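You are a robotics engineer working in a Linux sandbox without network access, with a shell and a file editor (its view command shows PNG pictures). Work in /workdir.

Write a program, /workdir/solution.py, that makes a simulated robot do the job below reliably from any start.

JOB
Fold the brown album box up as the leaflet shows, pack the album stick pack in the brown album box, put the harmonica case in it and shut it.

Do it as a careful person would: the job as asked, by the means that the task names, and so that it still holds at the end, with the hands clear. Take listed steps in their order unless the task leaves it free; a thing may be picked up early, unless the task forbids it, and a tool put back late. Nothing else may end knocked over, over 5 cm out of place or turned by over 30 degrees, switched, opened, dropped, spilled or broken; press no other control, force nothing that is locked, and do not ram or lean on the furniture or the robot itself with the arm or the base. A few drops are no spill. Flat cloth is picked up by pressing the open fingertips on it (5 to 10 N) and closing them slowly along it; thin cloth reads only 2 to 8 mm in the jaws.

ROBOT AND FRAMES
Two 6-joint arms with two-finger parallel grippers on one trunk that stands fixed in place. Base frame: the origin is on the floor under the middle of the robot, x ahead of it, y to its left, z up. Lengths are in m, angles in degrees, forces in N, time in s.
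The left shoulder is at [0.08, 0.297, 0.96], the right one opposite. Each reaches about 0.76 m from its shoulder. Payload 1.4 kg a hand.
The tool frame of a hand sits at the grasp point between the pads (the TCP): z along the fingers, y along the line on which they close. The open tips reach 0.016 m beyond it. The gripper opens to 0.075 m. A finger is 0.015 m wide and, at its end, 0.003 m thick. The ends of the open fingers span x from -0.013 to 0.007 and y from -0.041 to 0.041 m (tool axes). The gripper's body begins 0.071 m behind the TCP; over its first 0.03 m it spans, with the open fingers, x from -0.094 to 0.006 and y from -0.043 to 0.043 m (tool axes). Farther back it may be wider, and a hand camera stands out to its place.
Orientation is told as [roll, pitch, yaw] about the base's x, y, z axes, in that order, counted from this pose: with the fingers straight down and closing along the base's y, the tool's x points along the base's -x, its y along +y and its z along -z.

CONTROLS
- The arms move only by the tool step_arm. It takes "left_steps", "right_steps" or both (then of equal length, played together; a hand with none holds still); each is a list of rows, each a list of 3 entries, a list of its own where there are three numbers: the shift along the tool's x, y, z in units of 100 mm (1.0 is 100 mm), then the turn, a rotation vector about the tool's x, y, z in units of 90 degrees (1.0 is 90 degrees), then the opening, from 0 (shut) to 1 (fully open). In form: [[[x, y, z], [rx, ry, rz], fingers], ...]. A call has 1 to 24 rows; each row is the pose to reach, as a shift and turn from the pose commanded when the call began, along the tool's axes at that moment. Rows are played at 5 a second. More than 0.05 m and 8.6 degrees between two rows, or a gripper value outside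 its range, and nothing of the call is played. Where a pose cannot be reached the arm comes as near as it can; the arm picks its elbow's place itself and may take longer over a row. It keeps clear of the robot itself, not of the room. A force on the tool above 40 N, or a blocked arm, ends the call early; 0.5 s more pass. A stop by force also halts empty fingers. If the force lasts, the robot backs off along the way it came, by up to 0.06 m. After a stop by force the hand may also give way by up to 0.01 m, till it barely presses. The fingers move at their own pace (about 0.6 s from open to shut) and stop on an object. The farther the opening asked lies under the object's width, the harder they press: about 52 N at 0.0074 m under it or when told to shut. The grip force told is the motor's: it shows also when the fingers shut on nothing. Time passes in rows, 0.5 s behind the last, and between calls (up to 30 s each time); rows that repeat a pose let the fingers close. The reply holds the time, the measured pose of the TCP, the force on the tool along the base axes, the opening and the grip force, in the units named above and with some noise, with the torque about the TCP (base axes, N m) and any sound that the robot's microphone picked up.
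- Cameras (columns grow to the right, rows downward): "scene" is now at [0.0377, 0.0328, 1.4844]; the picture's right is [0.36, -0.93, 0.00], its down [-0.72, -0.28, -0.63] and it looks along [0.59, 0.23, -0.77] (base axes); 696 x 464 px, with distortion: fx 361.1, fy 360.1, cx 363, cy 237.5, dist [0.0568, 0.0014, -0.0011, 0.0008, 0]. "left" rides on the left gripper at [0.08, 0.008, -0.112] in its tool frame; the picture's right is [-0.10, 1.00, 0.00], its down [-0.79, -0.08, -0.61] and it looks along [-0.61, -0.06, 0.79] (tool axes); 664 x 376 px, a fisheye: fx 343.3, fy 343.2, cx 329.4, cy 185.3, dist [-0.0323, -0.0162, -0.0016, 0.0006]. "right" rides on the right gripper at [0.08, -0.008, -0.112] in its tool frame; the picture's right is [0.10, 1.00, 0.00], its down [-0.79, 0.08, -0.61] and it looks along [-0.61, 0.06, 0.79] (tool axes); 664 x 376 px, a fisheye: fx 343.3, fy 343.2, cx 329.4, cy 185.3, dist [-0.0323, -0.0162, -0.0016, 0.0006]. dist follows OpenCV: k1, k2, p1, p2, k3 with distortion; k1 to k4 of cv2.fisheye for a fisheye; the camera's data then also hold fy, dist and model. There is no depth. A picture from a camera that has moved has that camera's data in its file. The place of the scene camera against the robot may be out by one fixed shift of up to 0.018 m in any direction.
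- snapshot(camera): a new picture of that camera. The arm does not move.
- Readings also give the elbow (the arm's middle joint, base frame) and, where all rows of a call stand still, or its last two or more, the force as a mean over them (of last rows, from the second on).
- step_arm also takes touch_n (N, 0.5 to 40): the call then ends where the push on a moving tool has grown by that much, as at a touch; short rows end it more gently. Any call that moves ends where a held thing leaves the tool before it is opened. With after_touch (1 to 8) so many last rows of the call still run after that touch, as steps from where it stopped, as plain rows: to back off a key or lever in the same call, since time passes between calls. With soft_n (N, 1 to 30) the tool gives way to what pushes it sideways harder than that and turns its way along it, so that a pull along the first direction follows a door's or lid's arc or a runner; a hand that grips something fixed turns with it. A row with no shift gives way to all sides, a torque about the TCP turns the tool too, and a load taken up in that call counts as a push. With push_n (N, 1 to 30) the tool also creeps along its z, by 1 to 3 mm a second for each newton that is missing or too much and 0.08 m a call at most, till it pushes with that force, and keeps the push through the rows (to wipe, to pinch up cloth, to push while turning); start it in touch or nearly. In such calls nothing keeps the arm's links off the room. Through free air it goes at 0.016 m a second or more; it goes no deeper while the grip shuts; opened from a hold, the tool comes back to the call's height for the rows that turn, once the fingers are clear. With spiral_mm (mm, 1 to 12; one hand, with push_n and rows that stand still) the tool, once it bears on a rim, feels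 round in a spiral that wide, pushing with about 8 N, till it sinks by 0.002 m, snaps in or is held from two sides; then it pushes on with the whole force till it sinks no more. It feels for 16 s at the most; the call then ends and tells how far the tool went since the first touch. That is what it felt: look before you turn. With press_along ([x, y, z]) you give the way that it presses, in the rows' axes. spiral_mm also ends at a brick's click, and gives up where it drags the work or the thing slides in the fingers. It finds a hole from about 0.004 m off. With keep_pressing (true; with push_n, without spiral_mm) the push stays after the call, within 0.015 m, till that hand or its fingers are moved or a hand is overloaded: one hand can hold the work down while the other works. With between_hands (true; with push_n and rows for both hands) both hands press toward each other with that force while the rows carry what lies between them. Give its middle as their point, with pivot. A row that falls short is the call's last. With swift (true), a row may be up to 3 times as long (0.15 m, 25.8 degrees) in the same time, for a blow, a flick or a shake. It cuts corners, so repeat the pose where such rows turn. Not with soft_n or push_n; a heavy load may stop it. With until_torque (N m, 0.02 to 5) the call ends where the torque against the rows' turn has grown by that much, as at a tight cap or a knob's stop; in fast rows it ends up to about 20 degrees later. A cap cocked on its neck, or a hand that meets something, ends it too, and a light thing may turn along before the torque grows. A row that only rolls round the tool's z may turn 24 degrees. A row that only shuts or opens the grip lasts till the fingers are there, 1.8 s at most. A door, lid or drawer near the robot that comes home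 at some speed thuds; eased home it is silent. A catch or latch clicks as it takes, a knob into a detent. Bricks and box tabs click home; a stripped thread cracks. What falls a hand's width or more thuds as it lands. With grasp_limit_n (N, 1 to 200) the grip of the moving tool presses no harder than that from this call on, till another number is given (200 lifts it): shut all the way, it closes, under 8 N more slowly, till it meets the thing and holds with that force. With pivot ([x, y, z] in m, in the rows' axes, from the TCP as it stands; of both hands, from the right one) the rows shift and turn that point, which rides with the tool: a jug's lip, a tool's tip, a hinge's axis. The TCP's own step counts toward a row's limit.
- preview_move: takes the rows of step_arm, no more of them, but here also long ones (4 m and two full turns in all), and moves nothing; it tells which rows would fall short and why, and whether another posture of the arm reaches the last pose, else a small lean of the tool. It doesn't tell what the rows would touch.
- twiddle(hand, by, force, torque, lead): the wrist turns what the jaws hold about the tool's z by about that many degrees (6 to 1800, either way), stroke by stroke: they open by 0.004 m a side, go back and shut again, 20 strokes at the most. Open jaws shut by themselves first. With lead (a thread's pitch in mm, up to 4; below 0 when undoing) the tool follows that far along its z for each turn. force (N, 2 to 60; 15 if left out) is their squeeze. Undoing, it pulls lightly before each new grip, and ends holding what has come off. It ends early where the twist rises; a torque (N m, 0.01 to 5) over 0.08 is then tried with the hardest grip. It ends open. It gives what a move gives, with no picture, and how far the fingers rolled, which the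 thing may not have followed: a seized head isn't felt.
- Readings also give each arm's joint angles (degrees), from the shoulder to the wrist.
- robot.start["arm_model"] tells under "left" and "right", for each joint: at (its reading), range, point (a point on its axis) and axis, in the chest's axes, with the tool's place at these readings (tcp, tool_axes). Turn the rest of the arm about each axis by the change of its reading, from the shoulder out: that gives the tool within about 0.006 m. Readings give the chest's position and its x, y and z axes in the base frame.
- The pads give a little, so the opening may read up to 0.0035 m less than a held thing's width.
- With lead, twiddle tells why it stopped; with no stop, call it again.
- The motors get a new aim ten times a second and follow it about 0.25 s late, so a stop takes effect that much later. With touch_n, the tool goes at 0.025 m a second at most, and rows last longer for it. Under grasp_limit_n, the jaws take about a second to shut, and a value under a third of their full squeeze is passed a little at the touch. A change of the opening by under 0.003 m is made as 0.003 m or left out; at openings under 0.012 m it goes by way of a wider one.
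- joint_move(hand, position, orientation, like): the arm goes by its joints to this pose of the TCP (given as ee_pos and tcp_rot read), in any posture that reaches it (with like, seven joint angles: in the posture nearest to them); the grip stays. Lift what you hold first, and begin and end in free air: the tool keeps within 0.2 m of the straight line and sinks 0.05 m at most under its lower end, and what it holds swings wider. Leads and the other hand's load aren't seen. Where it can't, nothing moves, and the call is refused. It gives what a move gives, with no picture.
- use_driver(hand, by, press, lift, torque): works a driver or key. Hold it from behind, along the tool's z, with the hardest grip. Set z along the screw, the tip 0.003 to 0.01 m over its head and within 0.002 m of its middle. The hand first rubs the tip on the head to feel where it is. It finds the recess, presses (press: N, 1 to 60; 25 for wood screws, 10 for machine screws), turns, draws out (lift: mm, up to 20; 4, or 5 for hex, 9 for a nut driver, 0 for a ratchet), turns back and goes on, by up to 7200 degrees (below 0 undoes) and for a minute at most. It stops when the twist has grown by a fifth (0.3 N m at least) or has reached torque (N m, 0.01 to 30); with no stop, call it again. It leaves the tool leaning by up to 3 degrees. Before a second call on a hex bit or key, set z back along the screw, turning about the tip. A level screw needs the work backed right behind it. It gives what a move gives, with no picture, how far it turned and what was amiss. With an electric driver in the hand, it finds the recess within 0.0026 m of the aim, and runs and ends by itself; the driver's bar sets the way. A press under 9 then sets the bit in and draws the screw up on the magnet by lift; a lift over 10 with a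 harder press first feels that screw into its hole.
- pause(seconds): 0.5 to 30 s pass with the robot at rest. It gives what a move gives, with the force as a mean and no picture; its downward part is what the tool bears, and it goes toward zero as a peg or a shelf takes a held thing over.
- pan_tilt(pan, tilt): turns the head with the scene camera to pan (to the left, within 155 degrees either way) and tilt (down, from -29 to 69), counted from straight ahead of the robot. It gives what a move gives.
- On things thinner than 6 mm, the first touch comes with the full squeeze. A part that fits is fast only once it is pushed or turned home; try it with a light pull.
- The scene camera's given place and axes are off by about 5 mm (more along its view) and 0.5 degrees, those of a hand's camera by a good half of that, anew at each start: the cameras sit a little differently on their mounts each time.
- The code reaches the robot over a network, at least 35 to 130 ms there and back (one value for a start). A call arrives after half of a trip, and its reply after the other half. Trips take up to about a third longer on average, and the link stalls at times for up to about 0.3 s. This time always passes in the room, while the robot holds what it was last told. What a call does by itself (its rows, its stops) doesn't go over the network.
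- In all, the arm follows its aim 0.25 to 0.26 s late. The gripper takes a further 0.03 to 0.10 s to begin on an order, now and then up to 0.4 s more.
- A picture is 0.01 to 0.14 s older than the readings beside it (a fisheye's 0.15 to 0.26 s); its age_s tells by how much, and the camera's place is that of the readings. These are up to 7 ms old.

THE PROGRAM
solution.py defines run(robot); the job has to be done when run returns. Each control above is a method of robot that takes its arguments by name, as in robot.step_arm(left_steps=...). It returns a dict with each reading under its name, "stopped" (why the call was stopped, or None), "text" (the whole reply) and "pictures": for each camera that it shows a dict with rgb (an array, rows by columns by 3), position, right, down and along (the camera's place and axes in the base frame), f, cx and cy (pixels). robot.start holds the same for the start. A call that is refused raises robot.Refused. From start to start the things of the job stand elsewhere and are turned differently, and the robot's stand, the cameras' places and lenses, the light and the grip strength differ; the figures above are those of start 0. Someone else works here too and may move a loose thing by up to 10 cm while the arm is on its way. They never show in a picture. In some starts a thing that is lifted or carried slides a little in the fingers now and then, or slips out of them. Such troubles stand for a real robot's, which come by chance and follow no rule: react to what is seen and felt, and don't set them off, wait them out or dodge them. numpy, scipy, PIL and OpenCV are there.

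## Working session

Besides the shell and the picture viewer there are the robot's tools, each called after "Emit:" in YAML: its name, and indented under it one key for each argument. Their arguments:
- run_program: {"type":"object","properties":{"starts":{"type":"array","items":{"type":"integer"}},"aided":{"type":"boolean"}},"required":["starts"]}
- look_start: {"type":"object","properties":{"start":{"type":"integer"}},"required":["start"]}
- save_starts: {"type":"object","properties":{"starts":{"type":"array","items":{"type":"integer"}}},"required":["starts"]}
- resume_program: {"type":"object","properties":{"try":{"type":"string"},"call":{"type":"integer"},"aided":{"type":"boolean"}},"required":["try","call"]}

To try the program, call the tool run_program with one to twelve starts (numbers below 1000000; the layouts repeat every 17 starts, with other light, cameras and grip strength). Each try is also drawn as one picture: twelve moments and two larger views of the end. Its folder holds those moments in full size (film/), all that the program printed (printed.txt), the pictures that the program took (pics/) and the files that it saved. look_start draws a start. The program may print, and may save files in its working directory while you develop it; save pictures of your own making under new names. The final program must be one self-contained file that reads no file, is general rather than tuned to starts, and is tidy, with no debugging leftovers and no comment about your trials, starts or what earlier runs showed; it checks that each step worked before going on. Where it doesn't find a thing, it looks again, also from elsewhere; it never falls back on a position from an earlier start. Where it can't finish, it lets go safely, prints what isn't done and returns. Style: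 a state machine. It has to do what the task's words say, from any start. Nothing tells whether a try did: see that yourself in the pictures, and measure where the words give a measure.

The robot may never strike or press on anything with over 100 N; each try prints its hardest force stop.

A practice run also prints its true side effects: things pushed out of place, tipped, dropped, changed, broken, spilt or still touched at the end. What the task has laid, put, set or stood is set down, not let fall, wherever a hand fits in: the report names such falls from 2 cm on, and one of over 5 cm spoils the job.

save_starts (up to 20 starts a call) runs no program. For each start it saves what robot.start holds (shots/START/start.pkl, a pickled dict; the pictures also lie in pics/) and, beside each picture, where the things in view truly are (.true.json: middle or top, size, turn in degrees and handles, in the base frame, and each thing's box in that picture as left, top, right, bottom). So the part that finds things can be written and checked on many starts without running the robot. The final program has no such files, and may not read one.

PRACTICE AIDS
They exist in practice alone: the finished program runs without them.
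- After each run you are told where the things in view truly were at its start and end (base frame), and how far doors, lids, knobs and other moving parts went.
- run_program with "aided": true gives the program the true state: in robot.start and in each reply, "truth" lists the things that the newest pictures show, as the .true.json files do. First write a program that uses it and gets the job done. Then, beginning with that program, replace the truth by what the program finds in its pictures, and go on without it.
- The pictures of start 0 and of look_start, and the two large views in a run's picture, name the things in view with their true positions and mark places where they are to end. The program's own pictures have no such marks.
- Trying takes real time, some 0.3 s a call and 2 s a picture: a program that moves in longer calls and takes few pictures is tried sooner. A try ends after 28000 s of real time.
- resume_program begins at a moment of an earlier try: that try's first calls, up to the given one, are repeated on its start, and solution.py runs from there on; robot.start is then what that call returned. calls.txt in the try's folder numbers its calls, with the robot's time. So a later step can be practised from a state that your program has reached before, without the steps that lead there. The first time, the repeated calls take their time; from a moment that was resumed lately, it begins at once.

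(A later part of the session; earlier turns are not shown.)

```bash
cd /workdir/dev; grep -v "^ *[0-9]* [a-z_]* [LR] " ../runs/083_start40/log.txt | grep -v "^[0-9]* [A-Za-z_.]* [LR] " | cut -c1-200 | head -90; echo; grep "^==\|STOP\|SETB" ../runs/082_start30/log.txt | cut -c1-200;  grep "^==\|STOP\|SETB" ../runs/081_start38/log.txt | cut -c1-200
```

```text
resumed (723.9, 0.4561) 724.0 0.4561
== front 0 call 341 t=724 beL=92 beR=91 feL=85 feR=86 sL=81 sR=81
342 ITEM album s [ 398.1 -163.6] -86 true [ 399. -164.  749.] -86
342 ITEM harmo s [ 552.6 -101.5] -161 true [ 554. -102.  751.] -162
PLACE [394.4 285.9   0.9] -> [420.  180.   24.9] 8 12 cpu 6
344 LOOK l ok 0.85 dbox[-0.2  0.1 -0.7]
351 LOOK l ok 0.86 dbox[ 0.5  0.5 -0.4]
ROOM [('l', 'side R', 48, -1, 0), ('r', 35, -1, 25)] '13') [417.2 177.8  24.5]
354 LOOK r ok 0.85 dbox[ 0.4  0.5 -0.2]
357 LOOK l ok 0.77 dbox[ 0.5  1.2 -0.2]
== seam 0 call 391 t=823 back=8 beL=92 beR=91 front=89 feL=90 feR=90 inner=94 sL=89 sR=89 top=85
392 LOOK r ok 0.94 dbox[ 1.8  1.8 -0.2] back=7/8
== ears 0 call 392 t=823 back=8 beL=92 beR=91 front=89 feL=90 feR=90 inner=94 sL=89 sR=89 top=85
== pack 0 call 392 t=823 back=8 beL=92 beR=91 front=89 feL=90 feR=90 inner=94 sL=89 sR=89 top=85
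ROOM [('l', 'album stick pack', 180, 25)] '23') [421.  186.8  24.2]
396 LOOK l ok 0.96 dbox[-0.6  0.7 -0.4]
398 ITEM album l [ 399.7 -162.4] -86 true [ 399. -164.  749.] -86
405 ITEM album l [ 401.5 -164.1] -86 true [ 399. -164.  749.] -86
== pack 1 call 405 t=852 
ROOM [('l', 'album stick pack', 180, 25)] '23') [418.6 185.7  23.9]
407 LOOK l ok 0.96 dbox[-0.1  1.6 -0.3]
409 ITEM album l [ 399.1 -162.9] -86 true [ 399. -164.  749.] -86
416 ITEM album l [ 400.2 -164.5] -86 true [ 399. -164.  749.] -86
== pack 2 call 416 t=873 
ROOM [('l', 'album stick pack', 180, 25)] '23') [419.1 186.6  24. ]
418 LOOK l ok 0.95 dbox[-0.4  1.5 -0.4]
420 ITEM album l [ 398.8 -163.8] -86 true [ 399. -164.  749.] -86
427 ITEM album l [ 401.7 -164. ] -86 true [ 399. -164.  749.] -86
== pack 3 call 427 t=894 
ROOM [('l', 'album stick pack', 180, 25)] '23') [418.8 186.5  24. ]
429 LOOK l ok 0.97 dbox[-0.2  0.9 -0.5]
431 ITEM album l [ 399.3 -163. ] -86 true [ 399. -164.  749.] -86
438 ITEM album l [ 401.7 -163.9] -86 true [ 399. -164.  749.] -86
== pack 4 call 438 t=915 
ROOM [('l', 'album stick pack', 180, 25)] '23') [419.  185.9  23.9]
440 LOOK l ok 0.94 dbox[-0.6  0.3 -0.5]
442 ITEM album l [ 398.3 -164.8] -86 true [ 399. -164.  749.] -86
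449 ITEM album l [ 401.4 -163.9] -86 true [ 399. -164.  749.] -86
== pack 5 call 449 t=935 
ROOM [('l', 'album stick pack', 180, 25)] '23') [418.6 185.3  23.8]
451 LOOK l ok 0.96 dbox[-0.6  0.9 -0.4]
453 ITEM album l [ 399.  -163.4] -86 true [ 399. -164.  749.] -86
460 ITEM album l [ 401.2 -163.2] -86 true [ 399. -164.  749.] -86
== pack 6 call 460 t=956 
ROOM [('l', 'album stick pack', 180, 25)] '23') [418.6 185.9  23.9]
462 LOOK l ok 0.95 dbox[-0.3  1.1 -0.4]
464 ITEM album l [ 399.  -163.6] -86 true [ 399. -164.  749.] -86
471 ITEM album l [ 400.8 -164.7] -86 true [ 399. -164.  749.] -86
== pack 7 call 471 t=976 
ROOM [('l', 'album stick pack', 180, 25)] '23') [418.9 186.1  23.9]
473 LOOK l ok 0.96 dbox[-0.5  0.3 -0.5]
475 ITEM album l [ 399.  -163.6] -86 true [ 399. -164.  749.] -86
482 ITEM album l [ 400.5 -162.9] -86 true [ 399. -164.  749.] -86
== pack 8 call 482 t=996 
ROOM [('l', 'album stick pack', 180, 25)] '23') [418.7 185.3  23.8]
484 LOOK l ok 0.94 dbox[-0.5  0.9 -0.4]
486 ITEM album l [ 399.3 -163.6] -86 true [ 399. -164.  749.] -86
493 ITEM album l [ 401. -164.] -86 true [ 399. -164.  749.] -86
== pack 9 call 493 t=1016 
ROOM [('l', 'album stick pack', 180, 25)] '23') [418.7 185.9  23.9]
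495 LOOK l ok 0.92 dbox[-1.   0.8 -0.3]
497 ITEM album l [ 398.1 -164.5] -86 true [ 399. -164.  749.] -86
504 ITEM album l [ 400.5 -164.5] -86 true [ 399. -164.  749.] -86
== pack 10 call 504 t=1037 
ROOM [('l', 'album stick pack', 180, 25)] '23') [418.2 185.8  24. ]
506 LOOK l ok 0.96 dbox[-0.2  1.5 -0.3]
508 ITEM album l [ 398.9 -163.8] -86 true [ 399. -164.  749.] -86
515 ITEM album l [ 401.  -163.5] -86 true [ 399. -164.  749.] -86
== pack 11 call 515 t=1058 
ROOM [('l', 'album stick pack', 180, 25)] '23') [419.  186.5  24. ]
517 LOOK l ok 0.95 dbox[-0.1  1.7 -0.3]
519 ITEM album l [ 398.3 -163.8] -86 true [ 399. -164.  749.] -86
526 ITEM album l [ 399.3 -163.1] -86 true [ 399. -164.  749.] -86
== pack 12 call 526 t=1078 
ROOM [('l', 'album stick pack', 180, 25)] '23') [419.1 186.7  24.1]
528 LOOK l ok 0.92 dbox[-0.6  0.6 -0.4]
530 ITEM album l [ 399.  -163.7] -86 true [ 399. -164.  749.] -86
537 ITEM album l [ 399.5 -165. ] -86 true [ 399. -164.  749.] -86
== pack 13 call 537 t=1098 
ROOM [('l', 'album stick pack', 180, 25)] '23') [418.6 185.6  23.9]
539 LOOK l ok 0.93 dbox[-0.7  0.7 -0.4]
541 ITEM album l [ 399.1 -162.8] -86 true [ 399. -164.  749.] -86
548 ITEM album l [ 399.9 -165.5] -87 true [ 399. -164.  749.] -86
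== pack 14 call 548 t=1118 
ROOM [('l', 'album stick pack', 180, 25)] '23') [418.5 185.7  24. ]
550 LOOK l ok 0.94 dbox[ 0.   2.  -0.2]
552 ITEM album l [ 398.8 -163.3] -86 true [ 399. -164.  749.] -86
559 ITEM album l [ 400.  -165.1] -87 true [ 399. -164.  749.] -86
== pack 15 call 559 t=1138 
ROOM [('l', 'album stick pack', 180, 25)] '23') [419.2 187.   24.2]

== lid 0 call 559 t=1174 back=2 beL=88 beR=91 flap=54 front=90 feL=90 feR=90 inner=96 sL=89 sR=89 top=83 wL=102 wR=102
SETBACK ['wrapped', 'lid']
== check 0 call 593 t=1247 back=18 beL=88 beR=91 flap=54 front=89 feL=90 feR=90 inner=94 sL=90 sR=89 top=86 wL=102 wR=102
== lid 1 call 597 t=1260 
SETBACK ['wrapped', 'lid']
== check 1 call 617 t=1319 
== lid 2 call 621 t=1332 
SETBACK ['wrapped', 'lid']
== check 2 call 658 t=1418 
== lid 3 call 662 t=1431 
SETBACK ['wrapped', 'lid']
== check 3 call 700 t=1527 
== lid 4 call 704 t=1540 
== tuck 0 call 743 t=1627 back=90 beL=90 beR=90 flap=48 front=89 feL=90 feR=90 inner=85 lid=63 sL=90 sR=90 top=94 wL=102 wR=102
== check 4 call 771 t=1682 
== lid 0 call 491 t=1077 beL=90 beR=90 flap=54 front=89 feL=90 feR=90 inner=95 sL=90 sR=90 top=85 wL=98 wR=92
== tuck 0 call 526 t=1136 back=90 beL=90 beR=90 flap=52 front=89 feL=90 feR=90 inner=92 lid=63 sL=90 sR=90 top=87 wL=98 wR=92
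== check 0 call 554 t=1189 back=88 beL=89 beR=89 flap=85 front=89 feL=90 feR=90 inner=92 lid=95 sL=90 sR=90 top=87 wL=97 wR=91
```

```bash
cd /workdir/dev; awk '/== pack 0/,/== pack 1/' ../runs/083_start40/log.txt | cut -c1-220; awk '/== lid 0/,/== check 0/' ../runs/082_start30/log.txt | cut -c1-220
```

```text
== pack 0 call 392 t=823 back=8 beL=92 beR=91 front=89 feL=90 feR=90 inner=94 sL=89 sR=89 top=85
393 travel R w75
394 travel R w75
ROOM [('l', 'album stick pack', 180, 25)] '23') [421.  186.8  24.2]
395 travel L w74
396 LOOK l ok 0.96 dbox[-0.6  0.7 -0.4]
397 travel L w74
398 ITEM album l [ 399.7 -162.4] -86 true [ 399. -164.  749.] -86
399 take L (-147,-327,48) w72
400 take L (-147,-328,47) w54
401 take L (-147,-326,42) w0 g40
402 release L (-131,-340,88) w64
403 release L (-131,-338,122) w64
404 travel L w75
405 ITEM album l [ 401.5 -164.1] -86 true [ 399. -164.  749.] -86
== pack 1 call 405 t=852 
== lid 0 call 559 t=1174 back=2 beL=88 beR=91 flap=54 front=90 feL=90 feR=90 inner=96 sL=89 sR=89 top=83 wL=102 wR=102
PLACE [496.9  15.6  38. ] -> [500.  40.  26.] 4 20 cpu 1
560 travel L w75
561 travel R w75
562 travel R w75
563 LOOK r ok 0.75 dbox[-16.1  -5.5  -0.4] beL=78/88
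564 take R (-102,-20,27) w54
565 take R (-101,-20,26) w2 g60 back=2 box(510,18,38)
566 slide_box R (-83,17,27) w2 g60 box(514,44,27)
567 leave R (-82,17,27) w28
568 leave R (-81,17,85) w28
569 travel R w75
570 LOOK r ok 0.81 dbox[-15.1  -4.5  -0.2] beL=79/88
ROOM [('l', 1, 0), ('r', -1, 25)] '20') [498.6  40.   26.7]
571 travel R w0 g46
572 LOOK r ok 0.80 dbox[-15.3  -3.4  -0.1] beL=79/88
573 travel L w75
574 LOOK l ok 0.79 dbox[-14.5  -4.5  -0.1] beL=78/88
575 travel L w0 g46
576 hold_down R B(-4,87) A(-4,87) th-40 w0 g46
577 hold_down R B(-5,59) A(-5,59) th-40 w0 g46
578 hold_down R B(-6,52) A(-6,52) th-40 w0 g46
579 hold_down R B(-19,46) A(-19,46) th-40 w0 g46
580 pry L B(238,10) A(238,10) th-50 w0 g46
581 pry L B(228,5) A(228,5) th-50 w0 g46
582 pry L B(225,-1) A(225,-1) th-50 w0 g46
583 pry L B(204,0) A(204,0) th-49 w0 g46
584 pry L B(203,5) A(203,5) th-49 w0 g46
585 lift L B(72,167) A(72,167) th-50 w0 g46 lid=12 box(514,40,28)
586 lift L B(56,89) A(56,89) th-52 w0 g46 back=48 inner=94 top=86 box(518,30,26)
SETBACK ['wrapped', 'lid']
587 let_go L (-2,141,86) w0 g46 R (-8,-64,29) w0 g46 lid=7 box(521,19,26)
588 let_go R (-7,-59,36) w20 back=46 box(524,16,26)
589 let_go R (-23,-85,102) w20 box(525,10,25)
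590 let_go L (-11,146,76) w20 box(525,8,26)
591 let_go L (-6,177,101) w20 back=41 lid=5
592 travel L w75 back=18 lid=-1 box(530,9,22)
593 travel R w75
== check 0 call 593 t=1247 back=18 beL=88 beR=91 flap=54 front=89 feL=90 feR=90 inner=94 sL=90 sR=89 top=86 wL=102 wR=102
```

```bash
cd /workdir/dev; ls ../runs/083_start40 | grep -v "^ck\|^v0\|^i0"; sed -n 397,405p ../runs/083_start40/calls.txt | cut -c1-300; cat src/40_arm.py
```

```text
calls.txt
film
film.png
log.txt
pics
printed.txt
solution.py
397 839.3 s step_arm
398 839.4 s snapshot
399 842.7 s step_arm
400 843.8 s step_arm
401 848.0 s step_arm
402 849.8 s step_arm
403 850.9 s step_arm
404 852.3 s step_arm
405 852.4 s snapshot


# ---------------------------------------------------------------- moving the arms

class Pose:
    """A point of the tool at a place, with the tool's axes, its opening and the push that it is to give."""

    def __init__(self, at, R, width, point=TIP, push=(0, 0, 0), twist=(0, 0, 0), aim=None):
        self.at, self.R, self.width, self.point = np.asarray(at, float), R, width, np.asarray(point, float)
        self.push, self.twist = np.asarray(push, float), np.asarray(twist, float)
        self.aim = width if aim is None else aim        # the opening that is asked for

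    @property
    def tcp(self):
        return self.at - self.R @ self.point

    def but(self, **changes):
        fields = dict(vars(self), aim=None) if "width" in changes else vars(self)
        return Pose(**{**fields, **changes})

    def towards(self, other, k):
        mixed = {name: value + (getattr(other, name) - value) * k for name, value in vars(self).items()}
        return Pose(**{**mixed, "R": self.R @ rot(rotvec(self.R.T @ other.R) * k)})


def row_count(a, b):
    """The number of rows that the step from one command to another takes."""
    return int(max(np.linalg.norm(b[0] - a[0]) / 0.047, np.linalg.norm(rotvec(a[1].T @ b[1])) / 8.3)) + 1


def joint_rows(hand, a, b):
    """The number of rows for an even move between two sets of joint angles."""
    poses = [forward(hand, q) for q in np.linspace(a, b, 7)]
    return int(6 * max(max(np.linalg.norm(v[0] - u[0]) / 0.043, np.linalg.norm(rotvec(u[1].T @ v[1])) / 7.8)
                       for u, v in zip(poses, poses[1:]))) + 1


def between(a, b, count):
    turn = rotvec(a[1].T @ b[1])
    return [(a[0] + (b[0] - a[0]) * k, a[1] @ rot(turn * k), b[2]) for k in np.arange(1, count + 1) / count]


class Arm:
    """Turns true poses into commands that allow for the soft joints and their friction."""

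    def __init__(self, hand, rig):
        self.hand, self.rig = hand, rig
        self.stiction = np.array([0.15, 0.3, 0.35, 0.45, 0.45, 0.3])
        self.command = self.read()
        self.opening = min(FULL_OPEN, self.width)
        self.drift, self.load = np.zeros(6), np.zeros(6)      # which way each joint last moved, and its load
        self.goal, self.lead = None, np.zeros(3)              # the last pose asked for, and how far beyond it aims
        self.doubt = 0.0                                      # how unsure the command is, since a call was cut short

    def read(self):
        return np.array(self.rig.reply[self.hand + "_ee_pos"]), from_rpy(self.rig.reply[self.hand + "_tcp_rot"])

    @property
    def q(self):
        return inverse(self.hand, *self.read())[0]

    @property
    def width(self):
        return self.rig.reply[self.hand + "_gripper_width"]

    def friction(self, q, load=0):
        return self.stiction + 0.07 * abs(gravity_torque(self.hand, q) + load) / STIFFNESS

    def strain(self):
        return inverse(self.hand, *self.command)[0] - self.q

    def state(self):
        q = self.q
        lag = np.clip((self.strain() + self.load / STIFFNESS) / self.friction(q, self.load), -1, 1)
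        return q, lag, self.load, self.width

    def tool(self):
        return self.rig.belief.true_tool(self.hand, *self.state()[:3])

    def here(self, point=TIP):
        p, R = self.tool()
        return Pose(p + R @ point, R, self.width, point, aim=self.opening)

    def felt(self, point=TIP):
        """The push that the tool gives at this point, from how far the joints trail their commands."""
        q = self.q
        p, R, points, axes = forward(self.hand, q)
        friction = self.friction(q, self.load)
        lever = np.cross(axes, p + R @ point - points) / (STIFFNESS * friction)[:, None]
        return np.linalg.lstsq(lever, self.strain() / friction - self.drift, rcond=None)[0]

    def motor_angles(self, pose):
        """The readings at which the tool truly has this pose, and the load on the joints there."""
        belief = self.rig.belief
        q = belief.link_angles(self.hand, pose.tcp, pose.R)[0]
        p, R, points, axes = forward(self.hand, q)
        load = -(np.cross(axes, p + R @ pose.point - points) @ pose.push + axes @ pose.twist)
        load *= 15 / max(np.linalg.norm(load / STIFFNESS @ axes), 15)       # a hand turned farther counts as blocked
        return q - belief.link_error(self.hand, q, 0, load), load

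    def row(self, q, opening):
        return (*forward(self.hand, np.clip(q, JOINT_LOW, JOINT_HIGH))[:2], opening)

    def plan(self, way, speed, spin):
        """Commands, five a second, along straight lines from the last goal through the poses of `way`."""
        last = self.goal or self.here(way[0].point)
        before, rows = self.motor_angles(last)[0], []
        for goal in way:
            goal = goal.but(at=goal.at + self.lead)
            count = max(np.linalg.norm(goal.at - last.at) / speed, np.linalg.norm(rotvec(last.R.T @ goal.R)) / spin,
                        np.linalg.norm(goal.push - last.push) / 14, 0.01)
            count = int(np.ceil(count * 5))
            for k in range(1, count + 1):
                pose = last.towards(goal, k / count)
                q, self.load = self.motor_angles(pose)
                self.drift = np.clip(self.drift + (q - before) / 0.1, -1, 1)
                give = self.drift * (self.friction(q, self.load) + Belief.PLAY) - self.load / STIFFNESS
                row = self.row(q + give, pose.aim)
                rows += between(rows[-1], row, row_count(rows[-1], row)) if rows else [row]
                before = q
            last = goal
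        self.goal = last
        return rows

    def glide(self, *way, **options):
        return self.rig.move({self: way}, **options)

    def catch_up(self, goal, limit):
        """Aims the farther from now on, the more the hand trails this pose."""
        short = goal.at - self.here(goal.point).at
        self.lead = np.clip(self.lead + 0.7 * unit(short) * max(np.linalg.norm(short) - 0.001, 0), -limit, limit)

    def swing(self, path, width):
        """Moves the links through these angles, in free air, and learns how much the joints stick and trail."""
        rows, before = [], path[0]
        for goal in path[1:]:
            for q in np.linspace(before, goal, joint_rows(self.hand, before, goal) + 1)[1:]:
                self.drift = np.clip(self.drift + (q - before) / 0.1, -1, 1)
                motors = q - self.rig.belief.link_error(self.hand, q, 0, 0)
                row = self.row(motors + self.drift * (self.friction(q) + Belief.PLAY), width)
                rows += between(rows[-1], row, row_count(rows[-1], row)) if rows else [row]
                before = q
        self.goal, self.lead, self.load = None, np.zeros(3), np.zeros(6)
        if not self.rig.play({self: rows + rows[-1:]}):
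            return False
        excess, moved = self.strain() - self.drift * self.friction(self.q), abs(path[-1] - path[-2]) > 3
        self.stiction += 0.15 * (1 - self.doubt) * moved * np.clip(excess * self.drift, -0.3, 0.3)
        self.stiction = np.maximum(self.stiction, 0.05)
        self.command = forward(self.hand, inverse(self.hand, *self.command)[0] - self.doubt * excess)[:2]
        self.doubt /= 1 + self.doubt
        return True


class Rig:
    """The robot with its latest readings."""

    def __init__(self, robot):
        self.robot, self.reply, self.clicks = robot, robot.start, 0
        self.belief = Belief(robot.start)
        self.arms = {hand: Arm(hand, self) for hand in ROOT}

    def call(self, control, **arguments):
        self.reply = {**self.reply, **getattr(self.robot, control)(**arguments)}
        self.clicks += "".join(re.findall("heard:.*", self.reply["text"])).count("click")
        return self.reply

    def send(self, plans, **options):
        """Sends as many planned commands as one call takes."""
        steps = {}
        for arm, rows in plans.items():
            p0, R0 = arm.command
            steps[arm.hand + "_steps"] = [[((p - p0) @ R0 * 10).tolist(), (rotvec(R0.T @ R) / 90).tolist(),
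                                           float(np.clip(aim / FULL_OPEN, 0, 1))] for p, R, aim in rows[:24]]
        return self.call("step_arm", **steps, **options)

    def play(self, plans, **options):
        """Sends planned commands; tells whether all of them were played."""
        length, movers, whole = max(len(rows) for rows in plans.values()), list(plans), True
        plans = {arm: (rows + rows[-1:] * length)[:length] for arm, rows in plans.items()}
        for _ in range(length // 24 + 12):
            lead = max(row_count(arm.command, rows[0]) for arm, rows in plans.items())
            plans = {arm: between(arm.command, rows[0], lead) + rows[1:] for arm, rows in plans.items()}
            reply, length = self.send(plans, **options), max(len(rows) for rows in plans.values())
            stop = reply["stopped"] or ""
            cut_short = stop or "out of reach" in reply["text"]
            for arm in self.arms.values() if stop else ():      # a stop leaves the resting arm slack too
                plans.setdefault(arm, [(*arm.command, arm.opening)] * length)
            for arm, rows in plans.items():
                arm.command, arm.opening = (arm.read() if cut_short else rows[:24][-1][:2]), rows[:24][-1][2]
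            if cut_short and "held thing" not in stop:
                for arm in movers if whole else plans:
                    arm.goal, arm.load, arm.doubt = None, np.zeros(6), 1.0
                plans, whole = {arm: rows[:2] for arm, rows in plans.items() if whole and arm not in movers}, False
            else:
                done = int(re.search(r"row (\d+)", stop).group(1)) - 1 if stop else 24
                plans = {arm: rows[done:] for arm, rows in plans.items() if rows[done:]}
            if not plans:
                return whole
        return False

    def move(self, ways, speed=0.08, spin=35, dwell=0, **options):
        """Moves one or both hands through their poses."""
        plans = {arm: arm.plan(way, speed, spin) for arm, way in ways.items()}
        return self.play({arm: rows + rows[-1:] * dwell for arm, rows in plans.items()}, **options)

    def follow(self, goals, limit=0.025, **options):
        """Moves each hand to its pose, and lets it catch up from then on."""
        went = self.move({arm: [goal] for arm, goal in goals.items()}, **{"speed": 0.05, **options})
        for arm, goal in goals.items():
            arm.catch_up(goal, limit)
        return went

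    def view(self, name):
        """Takes a picture, once the arms have come to rest."""
        for _ in range(4):
            before = [arm.q for arm in self.arms.values()]
            picture = self.call("snapshot", camera=name)["pictures"][name]
            if abs(np.subtract(before, [arm.q for arm in self.arms.values()])).max() < 0.3:
                break
            self.call("pause", seconds=0.5)
        view = View(name, picture, {hand: arm.state() for hand, arm in self.arms.items()})
        self.belief.admit(view)
        return view
```

```bash
cd /workdir/dev; cat dbg.py | cut -c1-330
```

```text
# ---- development helpers
import json, pickle, os, time, sys, io, base64, zlib, traceback
np.set_printoptions(precision=1, suppress=True, linewidth=220)
LOG = open('log.txt', 'w') if os.path.exists('solution.py') and not os.path.exists('dev') else None
OPT = dict(stop=None, mirror=False, save=True)
CKS = {}
def P(*a): print(*a, file=LOG, flush=True)
TN = {'left side':'side L','right side':'side R','left front ear':'front ear L','right front ear':'front ear R','left back ear':'back ear L','right back ear':'back ear R','front wall':'front','wall top':'top','inner wall':'inner','back wall':'back','lid':'lid','lid flap':'flap','left lid wing':'wing L','right lid wing':'wing R'}
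def things(tr):
    if not tr: return {}
    tr = tr['things'] if isinstance(tr, dict) else tr
    return {t['name'].replace('brown album box', '').strip() or 'box': t for t in tr}
def short(n): return ''.join(w[0] for w in n.split()) if ' ' in n else n
PIV = {'lid flap': (0, 283.7), 'wall top': (0, -130.6), 'front wall': (0, -81.7), 'back wall': (0, 81.7), 'lid': (0, 130.6), 'left side': (-96.6, 0), 'right side': (96.6, 0)}
def truepose(T):
    ks = [k for k in PIV if k in T and k in D.get('fresh', T) and 'box' in D.get('fresh', T) and abs(T[k]['pivot'][2] - 0.7415) < 0.0016]
    A = np.array([(0, 0)] + [PIV[k] for k in ks]) @ [1, 1j]; Bq = np.array([T['box']['centre'][:2]] + [T[k]['pivot'][:2] for k in ks]) @ [1e3, 1e3j]
    z = ((Bq - Bq.mean()) * np.conj(A - A.mean())).sum() + 6000 * np.exp(1j * T['box']['yaw'] * RAD); z /= abs(z); c = Bq.mean() - z * A.mean()
    return np.array([c.real, c.imag, np.angle(z) / RAD])
def tangles(T): return {TN[k]: t['now'] for k, t in T.items() if k in TN}
def bstate(b): return ' '.join('%s=%.0f' % (short(k), a) for k, a in b.angles().items() if abs(a) > 0.7) + ' box%s' % b.box
def overlay(b, view, sc=1, x=None):
    im = cv2.resize(view.picture['rgb'][:, :, ::-1], None, fx=sc, fy=sc, interpolation=cv2.INTER_CUBIC); cam = b.camera(view, x)[0]
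    m = cv2.resize(view.blind.astype(np.uint8), None, fx=sc, fy=sc); cv2.drawContours(im, cv2.findContours(m, cv2.RETR_LIST, cv2.CHAIN_APPROX_NONE)[0], -1, (255, 0, 0), 1)
    for f, seek, image, col in ((CARD.contours, step_along, view.brown, (0, 0, 255)), (CARD.rims, ridge_along, view.flutes, (0, 255, 0))):
        _, px, nm = f(b.frames(x), cam)
        if not len(px): continue
        sh, ok = seek(image, view.blind, px, nm, 3, 0.05)
        for p, good, bl in zip(px, ok & (abs(sh) < 1.2), sample(view.blind, px)):
            if not bl: cv2.circle(im, tuple(np.round(((p+.5)*sc-.5)*16).astype(int)), 12, col if good else (255, 255, 255) if col[2] else (255, 255, 0), -1, cv2.LINE_AA, 4)
    return im if view.name == 'scene' else cv2.rotate(im, cv2.ROTATE_180)
D = dict(n=0, T={}, shown={}, bad=0, rig=None, box=None, share=0)
def caller():
    f = sys._getframe(2); names = []; me = arm = None
    while f:
        n = f.f_code.co_name
        if n not in ('call', 'send', 'play', 'move', 'glide', 'follow', '_counted', 'view', '<listcomp>', 'work', 'run', 'wrapped') and not (n == 'swing' and isinstance(f.f_locals.get('self'), Arm)):
            if not names: me, arm = f.f_locals.get('self'), f.f_locals.get('arm')
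            names.append(n)
        f = f.f_back
    return names[0] if names else '', me, arm
_call = Rig.call
def _counted(self, control, **k):
    D['rig'] = self; D['n'] += 1; r = _call(self, control, **k); T = things(r.get('truth')); D['T'].update(T); D['fresh'] = T
    D['pending'] = (D['n'], control, caller(), [h for h in ROOT if h + '_steps' in k], r)
    if control != 'step_arm': flush(self)
    return r
def flush(self):
    if not D.get('pending'): return
    n, control, (name, me, arm), hands, r = D.pop('pending'); s = ''; T = D['fresh']
    for h in hands:
        a = self.arms[h]; w = a.width; s += ' ' + h[0].upper()
        if isinstance(me, Straddle) and (a is arm): s += ' B(%.0f,%.0f) A(%.0f,%.0f) th%.0f' % (*me.measure(a, -w * 500), *me.measure(a, w * 500), rotvec(a.tool()[1] @ me.upright.T) @ me.axis)
        elif name not in ('travel',): F = self.belief.frames(); s += ' (%.0f,%.0f,%.0f)' % tuple((a.here().at - F[1][0]) @ F[0][0] * 1e3)
        s += ' w%.0f' % (w * 1e3) + (' g%.0f' % r[h + '_grip_force'] if r[h + '_grip_force'] > 2 else '')
    if name in OPT.get('forces', ()): s += ' F%.0f,%.0f' % (r['left_contact_force'][2], r['right_contact_force'][2])
    for k, v in sorted(tangles(T).items()):
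        if k in OPT.get('fine', ()): s += ' %s=%.1f' % (short(k), v)
        elif abs(v - D['shown'].get(k, 0)) > 1.9: s += ' %s=%.0f' % (short(k), v); D['shown'][k] = v
    if 'box' in T:
        c = np.array([*np.array(T['box']['centre']) * 1e3, T['box']['yaw'], T['box']['tilt']])
        if D['box'] is None or abs(c - D['box']).max() > 1.9: s += ' box(%.0f,%.0f,%.0f' % (c[0], c[1], c[3]) + (',t%.0f)' % c[4] if c[4] > 1 else ')'); D['box'] = c
    if r['stopped']: s += ' STOP ' + ('left-tool' if 'held thing' in r['stopped'] else r['stopped'][11:260].replace('the force on the tool passed its limit','F') + ''.join(' %s F%s M%s q%s' % (h[0], r[h + '_contact_force'], r[h + '_wrist_torque'], self.arms[h].q) for h in hands))
    for l in r['text'].split('\n'):
        if 'out of reach' in l or 'heard' in l: s += ' !' + l.replace('out of reach, approached as far as the arm can', 'OOR')[:110]; D['bad'] += 'reach' in l
    if s or control not in ('snapshot', 'pause'): P('%d %s%s' % (n, name if control == 'step_arm' else control, s))
    if D['bad'] > 12: raise SystemExit
Rig.call = _counted
_play = Rig.play
def _flushed(self, plans, **o):
    try: return _play(self, plans, **o)
    finally: flush(self)
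_counted0 = _counted
def _counted(self, control, **k):
    if D.get('pending'): flush(self)
    return _counted0(self, control, **k)
_flushed.__code__ = _flushed.__code__.replace(co_name='play'); Rig.play = _flushed; Rig.call = _counted
_adopt = Belief.adopt
def _adopted(self, fit): D['share'] = fit.merit; D['fit'] = fit; return _adopt(self, fit)
Belief.adopt = _adopted
_guess = best_guess
def best_guess(belief, view, guesses, span, turn):
    dump_view(view, 'g', x=belief.x.copy(), cov=belief.cov.copy(), mount=belief.mount, guesses=guesses, span=span, turn=turn)
    ok = _guess(belief, view, guesses, span, turn); A = belief.angles()
    P('%d GUESS %s %s %.2f' % (D['n'], view.name[0], 'ok' if ok else 'FAIL', D['share']), ' '.join('%s=%.0f/%.0f' % (short(k), A[k], tangles(D['T']).get(k, -99)) for k in guesses[0]), belief.box); return ok
def dump_view(view, name, **k):
    if OPT['save']: pickle.dump(dict(name=view.name, pic={**view.picture, 'rgb': cv2.imencode('.png', view.picture['rgb'])[1]}, arms=view.arms, T=dict(D['T']), fresh=list(D['fresh']), **k), open('%s%04d.pkl' % (name, D['n']), 'wb'))
_locate = locate
def locate(belief, view, unsure=None, span=0.03, turn=4):
    dump_view(view, 'v', x=belief.x.copy(), cov=belief.cov.copy(), mount=belief.mount, unsure=dict(unsure or {}), span=span, turn=turn); t0 = time.process_time()
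    ok = _locate(belief, view, unsure, span, turn); T = D['T']; s = ''; A = belief.angles()
    if 'box' in T: s = 'dbox%s%s' % (belief.box - truepose(T), '' if 'box' in D.get('fresh', T) else '?'); s += ''.join(' %s=%.0f/%.0f' % (short(k), A[k], v) for k, v in tangles(T).items() if abs(A[k] - v) > 2.9 or k in (unsure or {}))
    else: s = bstate(belief)
    P('%d LOOK %s %s %.2f %s' % (D['n'], view.name[0], 'ok' if ok else 'FAIL', D['share'], s))
    if OPT['mirror'] and 'box' in T:
        for k, v in tangles(T).items():
            if abs(A[k] - v) > 2.5 or not ok: belief.reset(belief.slot(k), v, 1)
        if ok and abs(belief.box - truepose(T) - D.setdefault('off', belief.box - truepose(T))).max() < 9: D['off'] = belief.box - truepose(T)
        elif 'off' in D: belief.reset(belief.part['box'], truepose(T) + D['off'], (1.5, 1.5, .5)); P('  box mirrored'); return True
    return ok
_find = Item.find
def _item_find(self, view, camera, table):
    ok = _find(self, view, camera, table); t = D['T'].get(self.name); b = D['rig'].belief
    if view.name != 'scene': dump_view(view, 'i', x=b.x.copy(), cov=b.cov.copy(), mount=b.mount, item=self.name, table=(table.place, table.turn))
    P('%d ITEM %s %s %s' % (D['n'], self.name[:5], view.name[0], 'no' if not ok else '%s %.0f' % (self.footing.place[:2] * 1e3, self.footing.turn)), 'true %s %.0f' % (np.array(t['centre']) * 1e3, t['yaw']) if t else '')
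    return ok
Item.find = _item_find
_room = Bench.make_room
def _make_room(self, steps):
    t0 = time.process_time(); r = _room(self, steps); P('ROOM', [(a.hand[0], *[getattr(x, 'name', x) for x in w]) for a, w in r], "'%.0f')" % steps[0].best(self.site, [self.belief.box])[0], self.belief.box); return r
Bench.make_room = _make_room
_place = Planner.route
def _placed(self, *a):
    t0 = time.process_time(); r = _place(self, *a); P('PLACE', a[1], '->', r[0][-1], len(r[0]), '%.0f' % r[1], 'cpu %.0f' % (time.process_time() - t0)); return r
Planner.route = _placed
class Saver(pickle.Pickler):
    def persistent_id(self, o):
        if isinstance(o, type) and globals().get(o.__name__) is o: return o.__name__
        if o is D['rig'].robot: return 'ROBOT'
        if o is D['rig'].reply: return 'REPLY'
        if isinstance(o, np.ndarray) and o.size > 2000 and len(o) != len(D['rig'].belief.x): return 'NONE'
def checkpoint(job, state):
    if getattr(job, 'overview', None) is not None: return
    f = io.BytesIO(); Saver(f).dump((job, state, {k: D[k] for k in ('n', 'shown', 'box', 'T')}, D.get('off'))); open('ck%04d.bin' % D['n'], 'wb').write(pickle.dumps((job.rig.reply['time'], job.rig.reply['left_ee_pos'], zlib.compress(f.getvalue()))))
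def wrap_state(name):
    method = getattr(Job, name)
    def wrapped(self, attempt):
        if name == OPT['stop']: P('STOPPED before', name); raise SystemExit
        if self.planner: checkpoint(self, name)
        P('== %s %d call %d t=%.0f %s' % (name, attempt, D['n'], self.rig.reply['time'], ' '.join('%s=%.0f' % (short(k), v) for k, v in sorted(tangles(D['T']).items()) if abs(v) > 1.5) if not attempt else ''))
        try: return method(self, attempt)
        except Trouble as t: P('TROUBLE', t); raise
        except Setback: P('SETBACK', [f.name for f in traceback.extract_tb(sys.exc_info()[2])]); raise
    setattr(Job, name, wrapped)
for _n in Job.STATES: wrap_state(_n)
def run(robot):
    key = sorted(CKS, key=lambda k: abs(k[0] - robot.start['time']) + 300 * abs(k[1] - robot.start['left_ee_pos'][0])) if robot.start['time'] > 1 else []
    if key: P('resumed', key[0], robot.start['time'], robot.start['left_ee_pos'][0])
    try:
        if not key: job = Job(robot); D['rig'] = job.rig; D['T'].update(things(robot.start.get('truth'))); job.work()
        else:
            class Loader(pickle.Unpickler):
                def persistent_load(self, k): return robot if k == 'ROBOT' else robot.start if k == 'REPLY' else None if k == 'NONE' else globals()[k]
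            old, state, d, off = Loader(io.BytesIO(zlib.decompress(base64.b64decode(CKS[key[0]])))).load(); D.update(d, rig=old.rig)
            if off is not None: D['off'] = off
            job = Job.__new__(Job); _init = Bench.__init__; Bench.__init__ = lambda *a: None; job.__init__(robot); Bench.__init__ = _init
            vars(job).update({k: v for k, v in vars(old).items() if k != 'steps'}); job.planner = Planner(job.site, job.belief.box); vars(job).setdefault('locked', list(LOCKED) if job.angle('front') > 80 else ()); [vars(a).setdefault('doubt', 1.0) for a in job.arms.values()]; job.work(state)
        P('END t=%.0f' % job.rig.reply['time'], ' '.join('%s=%.0f' % (short(k), v) for k, v in sorted(tangles(D['T']).items())))
    except SystemExit: P('EXIT')
    except Exception: P(traceback.format_exc()[-900:]); print('exception')
```

```bash
cd /workdir/dev; python3 embed.py 083_40:392; cat > x1.py <<'E'
_c2 = Rig.call
def _c3(self, control, **k):
    r = _c2(self, control, **k)
    if control == 'step_arm' and 397 <= D['n'] <= 403: P('TEXT', r['text'][:900].replace('\n', ' | '), self.arms['left'].command[0]*1e3, self.arms['left'].strain(), self.arms['left'].q)
    if D['n'] > 403: raise SystemExit
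    return r
_c3.__code__ = _c3.__code__.replace(co_name='call'); Rig.call = _c3
E
./mk.sh st.py x1.py
```

```text
083_start40 392 83646
```

Emit:
resume_program:
  try: "083_start40"
  call: 392
  aided: true

```text
start 40: the program ran to its end; ended at 852 s after 12 calls; force stops 0; side effects: none; picture: runs/084_start40/film.png
truly, at the start (base frame, m): brown album box middle [0.461, 0.149, 0.741], turned -7.0 degrees; album stick pack middle [0.399, -0.164, 0.749], turned -86.0 degrees; brown album box inside top [0.461, 0.151, 0.743], turned -7.0 degrees; harmonica case middle [0.554, -0.102, 0.751], turned -162.0 degrees; brown album box left side middle [0.341, 0.164, 0.741], turned to 0.0 degrees (shut 90.0, open 0.0); brown album box left back ear middle [0.353, 0.269, 0.741], turned to 0.0 degrees (shut 90.0, open 0.0); brown album box left front ear middle [0.328, 0.057, 0.741], turned to -0.0 degrees (shut 90.0, open 0.0); brown album box back wall middle [0.474, 0.255, 0.741], turned to -0.0 degrees (shut 90.0, open 0.0); brown album box front wall middle [0.448, 0.044, 0.741], turned to -0.0 degrees (shut 90.0, open 0.0); brown album box wall top middle [0.445, 0.016, 0.741], turned to -0.0 degrees (shut 90.0, open 0.0); brown album box left lid wing middle [0.376, 0.371, 0.741], turned to 0.0 degrees (shut 90.0, open 0.0); brown album box inner wall middle [0.441, -0.011, 0.741], turned to 0.0 degrees (shut 90.0, open 0.0); brown album box lid middle [0.486, 0.355, 0.741], turned to 0.0 degrees (shut 90.0, open 0.0); brown album box right side middle [0.581, 0.135, 0.741], turned to 0.0 degrees (shut 90.0, open 0.0); brown album box right back ear middle [0.594, 0.24, 0.741], turned to 0.0 degrees (shut 90.0, open 0.0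); brown album box right front ear middle [0.568, 0.028, 0.741], turned to -0.0 degrees (shut 90.0, open 0.0)
truly, at the end (base frame, m): brown album box middle [0.419, 0.185, 0.741], turned 24.0 degrees; album stick pack middle [0.399, -0.164, 0.749], turned -86.0 degrees; harmonica case middle [0.554, -0.102, 0.751], turned -162.0 degrees; brown album box wall top middle [0.451, 0.113, 0.791], turned to 85.0 degrees (shut 90.0, open 0.0); brown album box front wall middle [0.453, 0.11, 0.766], turned to 89.4 degrees (shut 90.0, open 0.0); brown album box inner wall middle [0.45, 0.117, 0.767], turned to 94.2 degrees (shut 90.0, open 0.0); brown album box left side middle [0.331, 0.145, 0.766], turned to 89.1 degrees (shut 90.0, open 0.0); brown album box right side middle [0.508, 0.225, 0.766], turned to 89.0 degrees (shut 90.0, open 0.0); brown album box back wall middle [0.376, 0.282, 0.745], turned to 7.5 degrees (shut 90.0, open 0.0)
truly, parts that move: brown album box left side turns from 90 (shut) to 0 (open) degrees: 0 at the start, 0 to 90.1 on the way, 89.1 at the end; brown album box left back ear turns from 90 (shut) to 0 (open) degrees: 0 at the start, 0 to 91.7 on the way, 91.6 at the end; brown album box left front ear turns from 90 (shut) to 0 (open) degrees: -0 at the start, -0 to 98.9 on the way, 89.6 at the end; brown album box back wall turns from 90 (shut) to 0 (open) degrees: -0 at the start, -0.1 to 25.6 on the way, 7.5 at the end; brown album box front wall turns from 90 (shut) to 0 (open) degrees: -0 at the start, -0 to 91.3 on the way, 89.4 at the end; brown album box wall top turns from 90 (shut) to 0 (open) degrees: -0 at the start, -0 to 95.2 on the way, 85 at the end; brown album box left lid wing turns from 90 (shut) to 0 (open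) degrees: 0 at the start, 0 to 0.2 on the way, 0.2 at the end; brown album box inner wall turns from 90 (shut) to 0 (open) degrees: 0 at the start, 0 to 109.3 on the way, 94.2 at the end
```

```bash
cd /workdir/dev; grep -v "^==" ../runs/084_start40/log.txt | cut -c1-1000 | tail -12
```

```text
TEXT time: 842.0 | left_ee_pos: [0.4114, -0.1791, 0.8116] | left_tcp_rot: [4.6, -36.0, -88.4] | left_contact_force: [-0.4, -0.1, 1.6] | left_wrist_torque: [0.05, 0.03, -0.02] | left_gripper_width: 0.0715 | left_grip_force: 0.0 | left_joint angles: [51.1, 60.7, 0.0, 55.7, 31.1, 73.1, -30.8] | left_elbow: [0.217, 0.1049, 1.089] | right_ee_pos: [0.208, -0.5318, 1.0237] | right_tcp_rot: [1.0, -14.6, -56.3] | right_contact_force: [1.4, 0.0, 1.3] | right_wrist_torque: [-0.03, 0.01, 0.01] | right_gripper_width: 0.075 | right_grip_force: 0.1 | right_joint angles: [-58.0, -2.4, 0.0, 96.2, 71.7, 88.6, -1.6] | right_elbow: [0.065, -0.3081, 1.224] | left joints allow a turn about the tool's z of: [80.0, -150.0] | chest position: [-0.0, 0.0, 0.9601] | chest axes: [[1.0, 0.0, 0.0], [0.0, 1.0, 0.0], [0.0, 0.0, 1.0]] | head pan, tilt: [19.9, 51.9] | stops so far: 1, the hardest at 40 N [ 388.5 -112.7  834.6] [  2.8 -14.1  19.    1.2   1.4   3.3] [-51.2  60.7  55.7  31.  106.9  30.8]
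399 take L (-148,-328,47) w72
TEXT time: 843.2 | left_ee_pos: [0.4113, -0.1791, 0.8101] | left_tcp_rot: [4.6, -36.1, -88.1] | left_contact_force: [0.5, -0.5, 1.4] | left_mean force: [0.84, -0.57, 0.79] | left_wrist_torque: [0.02, 0.0, -0.04] | left_gripper_width: 0.0535 | left_grip_force: 0.0 | left_joint angles: [51.2, 60.7, 0.0, 56.1, 30.5, 73.2, -30.5] | left_elbow: [0.217, 0.1049, 1.089] | right_ee_pos: [0.208, -0.5318, 1.0237] | right_tcp_rot: [1.0, -14.5, -56.3] | right_contact_force: [0.8, -0.8, 1.2] | right_mean force: [0.72, -0.88, 0.7] | right_wrist_torque: [-0.04, 0.02, -0.02] | right_gripper_width: 0.075 | right_grip_force: 0.1 | right_joint angles: [-58.0, -2.4, 0.0, 96.2, 71.7, 88.6, -1.6] | right_elbow: [0.065, -0.3069, 1.224] | left joints allow a turn about the tool's z of: [80.0, -150.0] | chest position: [-0.0, 0.0, 0.9601] | chest axes: [[1.0, 0.0, 0.0], [0.0, 1.0, 0.0], [0.0, 0.0, 1.0]] | head pan, tilt: [19.9, 51.9] | stops so far: 1, the hardes [ 390.9 -167.4  757.6] [-0.9  3.1  4.6 -3.1 -0. 
400 take L (-148,-328,46) w54
TEXT time: 847.4 | left_ee_pos: [0.411, -0.1787, 0.8063] | left_tcp_rot: [4.3, -35.8, -88.0] | left_contact_force: [0.3, 1.3, 0.1] | left_mean force: [-0.41, 0.86, 0.36] | left_wrist_torque: [0.01, -0.01, -0.01] | left_gripper_width: 0.0 | left_grip_force: 40.2 | left_joint angles: [51.2, 61.1, 0.0, 56.0, 30.6, 73.2, -30.5] | left_elbow: [0.217, 0.1039, 1.087] | right_ee_pos: [0.2078, -0.5317, 1.0236] | right_tcp_rot: [1.0, -14.5, -56.3] | right_contact_force: [0.3, -0.8, 0.4] | right_mean force: [0.79, -0.81, 0.52] | right_wrist_torque: [-0.01, -0.01, -0.01] | right_gripper_width: 0.075 | right_grip_force: 0.0 | right_joint angles: [-58.0, -2.4, 0.0, 96.3, 71.7, 88.6, -1.6] | right_elbow: [0.065, -0.3069, 1.224] | left joints allow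 a turn about the tool's z of: [80.0, -150.0] | chest position: [-0.0, 0.0, 0.9601] | chest axes: [[1.0, 0.0, 0.0], [0.0, 1.0, 0.0], [0.0, 0.0, 1.0]] | head pan, tilt: [19.9, 51.9] | stops so far: 1, the harde [ 390.9 -167.4  757.6] [-0.9  2.6  5.  -3.3 -0.1
401 take L (-148,-328,42) w0 g40
TEXT time: 849.1 | left_ee_pos: [0.4311, -0.1829, 0.8522] | left_tcp_rot: [6.9, -38.5, -88.0] | left_contact_force: [1.4, -3.0, -0.1] | left_mean force: [0.95, -1.1, -0.61] | left_wrist_torque: [0.02, 0.01, -0.01] | left_gripper_width: 0.064 | left_grip_force: 0.1 | left_joint angles: [50.0, 59.7, 0.0, 49.6, 34.9, 73.4, -30.2] | left_elbow: [0.219, 0.11, 1.093] | right_ee_pos: [0.2077, -0.5316, 1.0236] | right_tcp_rot: [1.0, -14.5, -56.4] | right_contact_force: [0.3, -1.3, 0.1] | right_mean force: [0.87, -0.82, 0.32] | right_wrist_torque: [0.0, 0.0, -0.01] | right_gripper_width: 0.075 | right_grip_force: 0.1 | right_joint angles: [-58.0, -2.4, 0.0, 96.3, 71.7, 88.6, -1.6] | right_elbow: [0.065, -0.3069, 1.224] | left joints allow a turn about the tool's z of: [90.0, -150.0] | chest position: [-0.0, 0.0, 0.9601] | chest axes: [[1.0, 0.0, 0.0], [0.0, 1.0, 0.0], [0.0, 0.0, 1.0]] | head pan, tilt: [19.9, 51.9] | stops so far: 1, the hardest  [ 390.9 -167.4  757.6] [-2.1  4.1 11.2 -7.5  0.1
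402 release L (-132,-341,87) w64
TEXT time: 850.3 | left_ee_pos: [0.4292, -0.1798, 0.8861] | left_tcp_rot: [6.8, -38.3, -87.9] | left_contact_force: [-0.7, 0.3, -0.4] | left_wrist_torque: [-0.02, 0.01, 0.01] | left_gripper_width: 0.064 | left_grip_force: 0.1 | left_joint angles: [49.9, 58.0, 0.0, 45.0, 41.4, 73.4, -30.3] | left_elbow: [0.217, 0.1129, 1.1] | right_ee_pos: [0.2077, -0.5316, 1.0236] | right_tcp_rot: [1.0, -14.5, -56.4] | right_contact_force: [0.9, -1.2, 0.3] | right_wrist_torque: [-0.05, -0.02, -0.01] | right_gripper_width: 0.075 | right_grip_force: 0.0 | right_joint angles: [-58.0, -2.5, 0.0, 96.3, 71.7, 88.6, -1.6] | right_elbow: [0.065, -0.3069, 1.224] | left joints allow a turn about the tool's z of: [80.0, -150.0] | chest position: [-0.0, 0.0, 0.9601] | chest axes: [[1.0, 0.0, 0.0], [0.0, 1.0, 0.0], [0.0, 0.0, 1.0]] | head pan, tilt: [19.9, 51.9] | stops so far: 1, the hardest at 40 N [ 418.7 -175.3  820.3] [-0.6  2.  10.1 -9.6 -0.2 -0.1] [-49.9  58.   45.   41.4 106.6  30.2]
403 release L (-132,-338,121) w64
404 travel L w75
EXIT
```

```bash
cd /workdir/dev; awk '/== front 0/,/== pack 0/' ../runs/083_start40/log.txt | cut -c1-200; grep -h "STOP [^l]" ../runs/078_start40/log.txt | cut -c1-200
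```

```text
== front 0 call 341 t=724 beL=92 beR=91 feL=85 feR=86 sL=81 sR=81
342 ITEM album s [ 398.1 -163.6] -86 true [ 399. -164.  749.] -86
342 ITEM harmo s [ 552.6 -101.5] -161 true [ 554. -102.  751.] -162
PLACE [394.4 285.9   0.9] -> [420.  180.   24.9] 8 12 cpu 6
343 travel L w75
344 LOOK l ok 0.85 dbox[-0.2  0.1 -0.7]
345 take L (-102,27,28) w32
346 take L (-101,28,28) w2 g52 sL=90 box(391,285,1)
347 slide_box L (-80,-123,29) w2 g52 box(417,177,25)
348 leave L (-80,-123,29) w28 sL=82 box(417,177,25)
349 leave L (-81,-123,85) w28
350 travel L w75
351 LOOK l ok 0.86 dbox[ 0.5  0.5 -0.4]
ROOM [('l', 'side R', 48, -1, 0), ('r', 35, -1, 25)] '13') [417.2 177.8  24.5]
352 travel L w75
353 travel R w75
354 LOOK r ok 0.85 dbox[ 0.4  0.5 -0.2]
355 travel R w0 g34
356 travel L w75
357 LOOK l ok 0.77 dbox[ 0.5  1.2 -0.2]
358 take L (101,48,29) w32
359 take L (100,48,27) w2 g52 sR=90 box(420,180,25)
360 raise_wall L (100,67,44) w2 g52 back=26 lid=4 box(416,191,25,t30)
361 raise_wall R B(78,102) A(78,102) th-35 w0 g35
362 raise_wall R B(50,130) A(50,130) th-34 w0 g35 front=6 inner=2 top=3
363 raise_wall R B(20,153) A(20,153) th-28 w0 g35 front=20 inner=8 top=9 box(415,197,24,t30)
364 raise_wall R B(-3,166) A(-3,166) th-19 w0 g35 front=35
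365 raise_wall L (102,55,28) w2 g52 R B(13,83) A(13,83) th-19 w0 g34 back=9 front=68 feR=89 lid=-0 box(417,188,23)
366 raise_wall L (102,53,26) w2 g52 front=70 top=7 box(418,185,24)
367 raise_wall R B(9,81) A(68,46) th-31 w68 front=81 feL=88 inner=4
368 bend_over R B(-8,80) A(51,45) th-31 w68 front=91 feL=91 inner=7 top=9 box(418,185,24)
369 bend_over R B(-19,76) A(40,42) th-30 w68 feL=94 feR=101 inner=12 top=23
370 bend_over R B(-29,68) A(30,33) th-30 w68 feL=97 feR=107 top=44
371 roll_down R B(-31,65) A(9,41) th-31 w47 feR=110 top=49
372 roll_down R B(-35,57) A(9,41) th-20 w47 inner=22 sL=83 top=59
373 roll_down R B(-43,51) A(3,40) th-13 w47 feR=107 inner=35
374 roll_down R B(-44,42) A(-5,37) th-8 w40 feR=100 inner=51 sL=85
375 roll_down R B(-37,12) A(-5,11) th-3 w32 g3 feL=92 feR=90 inner=56 sL=90 top=93
376 roll_down R B(-33,1) A(-3,1) th-0 w30 g3 inner=61 top=95
377 roll_down R B(-32,1) A(-4,1) th-0 w28 g8 inner=63
378 clamp R B(-16,2) A(4,2) th-0 w19 inner=108 top=70 box(418,187,24) STOP left-tool
379 clamp L (102,53,25) w2 g52 R B(-24,1) A(-4,0) th-2 w19
380 clamp R B(-11,2) A(-2,2) th-1 w8 g52 feL=90
381 leave L (97,54,10) w28
382 leave L (101,53,75) w28
383 travel L w0 g38
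384 front L (71,-77,56) w0 g39
385 lock L (70,-76,50) w0 g39
386 lock R B(-6,2) A(2,2) th0 w9 g40 inner=94 top=86 !heard: click, click
387 lock L (79,-83,145) w0 box(419,185,24)
388 lock R B(-17,22) A(11,21) th-1 w28
389 lock R B(-15,94) A(13,93) th-1 w28
390 travel L w74
391 travel R w75
== seam 0 call 391 t=823 back=8 beL=92 beR=91 front=89 feL=90 feR=90 inner=94 sL=89 sR=89 top=85
392 LOOK r ok 0.94 dbox[ 1.8  1.8 -0.2] back=7/8
== ears 0 call 392 t=823 back=8 beL=92 beR=91 front=89 feL=90 feR=90 inner=94 sL=89 sR=89 top=85
== pack 0 call 392 t=823 back=8 beL=92 beR=91 front=89 feL=90 feR=90 inner=94 sL=89 sR=89 top=85
170 lift L B(-14,2) A(46,14) th11 w61 sR=4 box(441,280,-25) STOP row 2 (left hand): F at 40 N (the readings are from after the stop); the commanded pose is now the measured one l F[1.0, 0.5, 0.1] M[0.
```

```bash
cd /workdir/dev; python3 - <<'E'
s=open('dbg.py').read()
s=s.replace("""        if 'out of reach' in l or 'heard' in l: s +=""","""        if l and not re.match('time|left_|right_|chest|head pan|stops so far|(left|right) joints allow|stopped|picture', l) and control == 'step_arm': s +=""")
s=s.replace("""'OOR')[:110]; D['bad']""","""'OOR')[:200]; D['bad']""")
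open('dbg.py','w').write(s)
E
python3 embed.py 078_40:341; cat > x1.py <<'E'
_c2 = Rig.call
def _c3(self, control, **k):
    r = _c2(self, control, **k)
    if control == 'step_arm' and 376 <= D['n'] <= 403: P('TEXT', self.arms['left'].command[0]*1e3, np.array(r['left_ee_pos'])*1e3, r['left_contact_force'], r['stopped'])
    if D['n'] > 391: raise SystemExit
    return r
_c3.__code__ = _c3.__code__.replace(co_name='call'); Rig.call = _c3
E
./mk.sh st.py x1.py
```

```text
078_start40 341 188031
```

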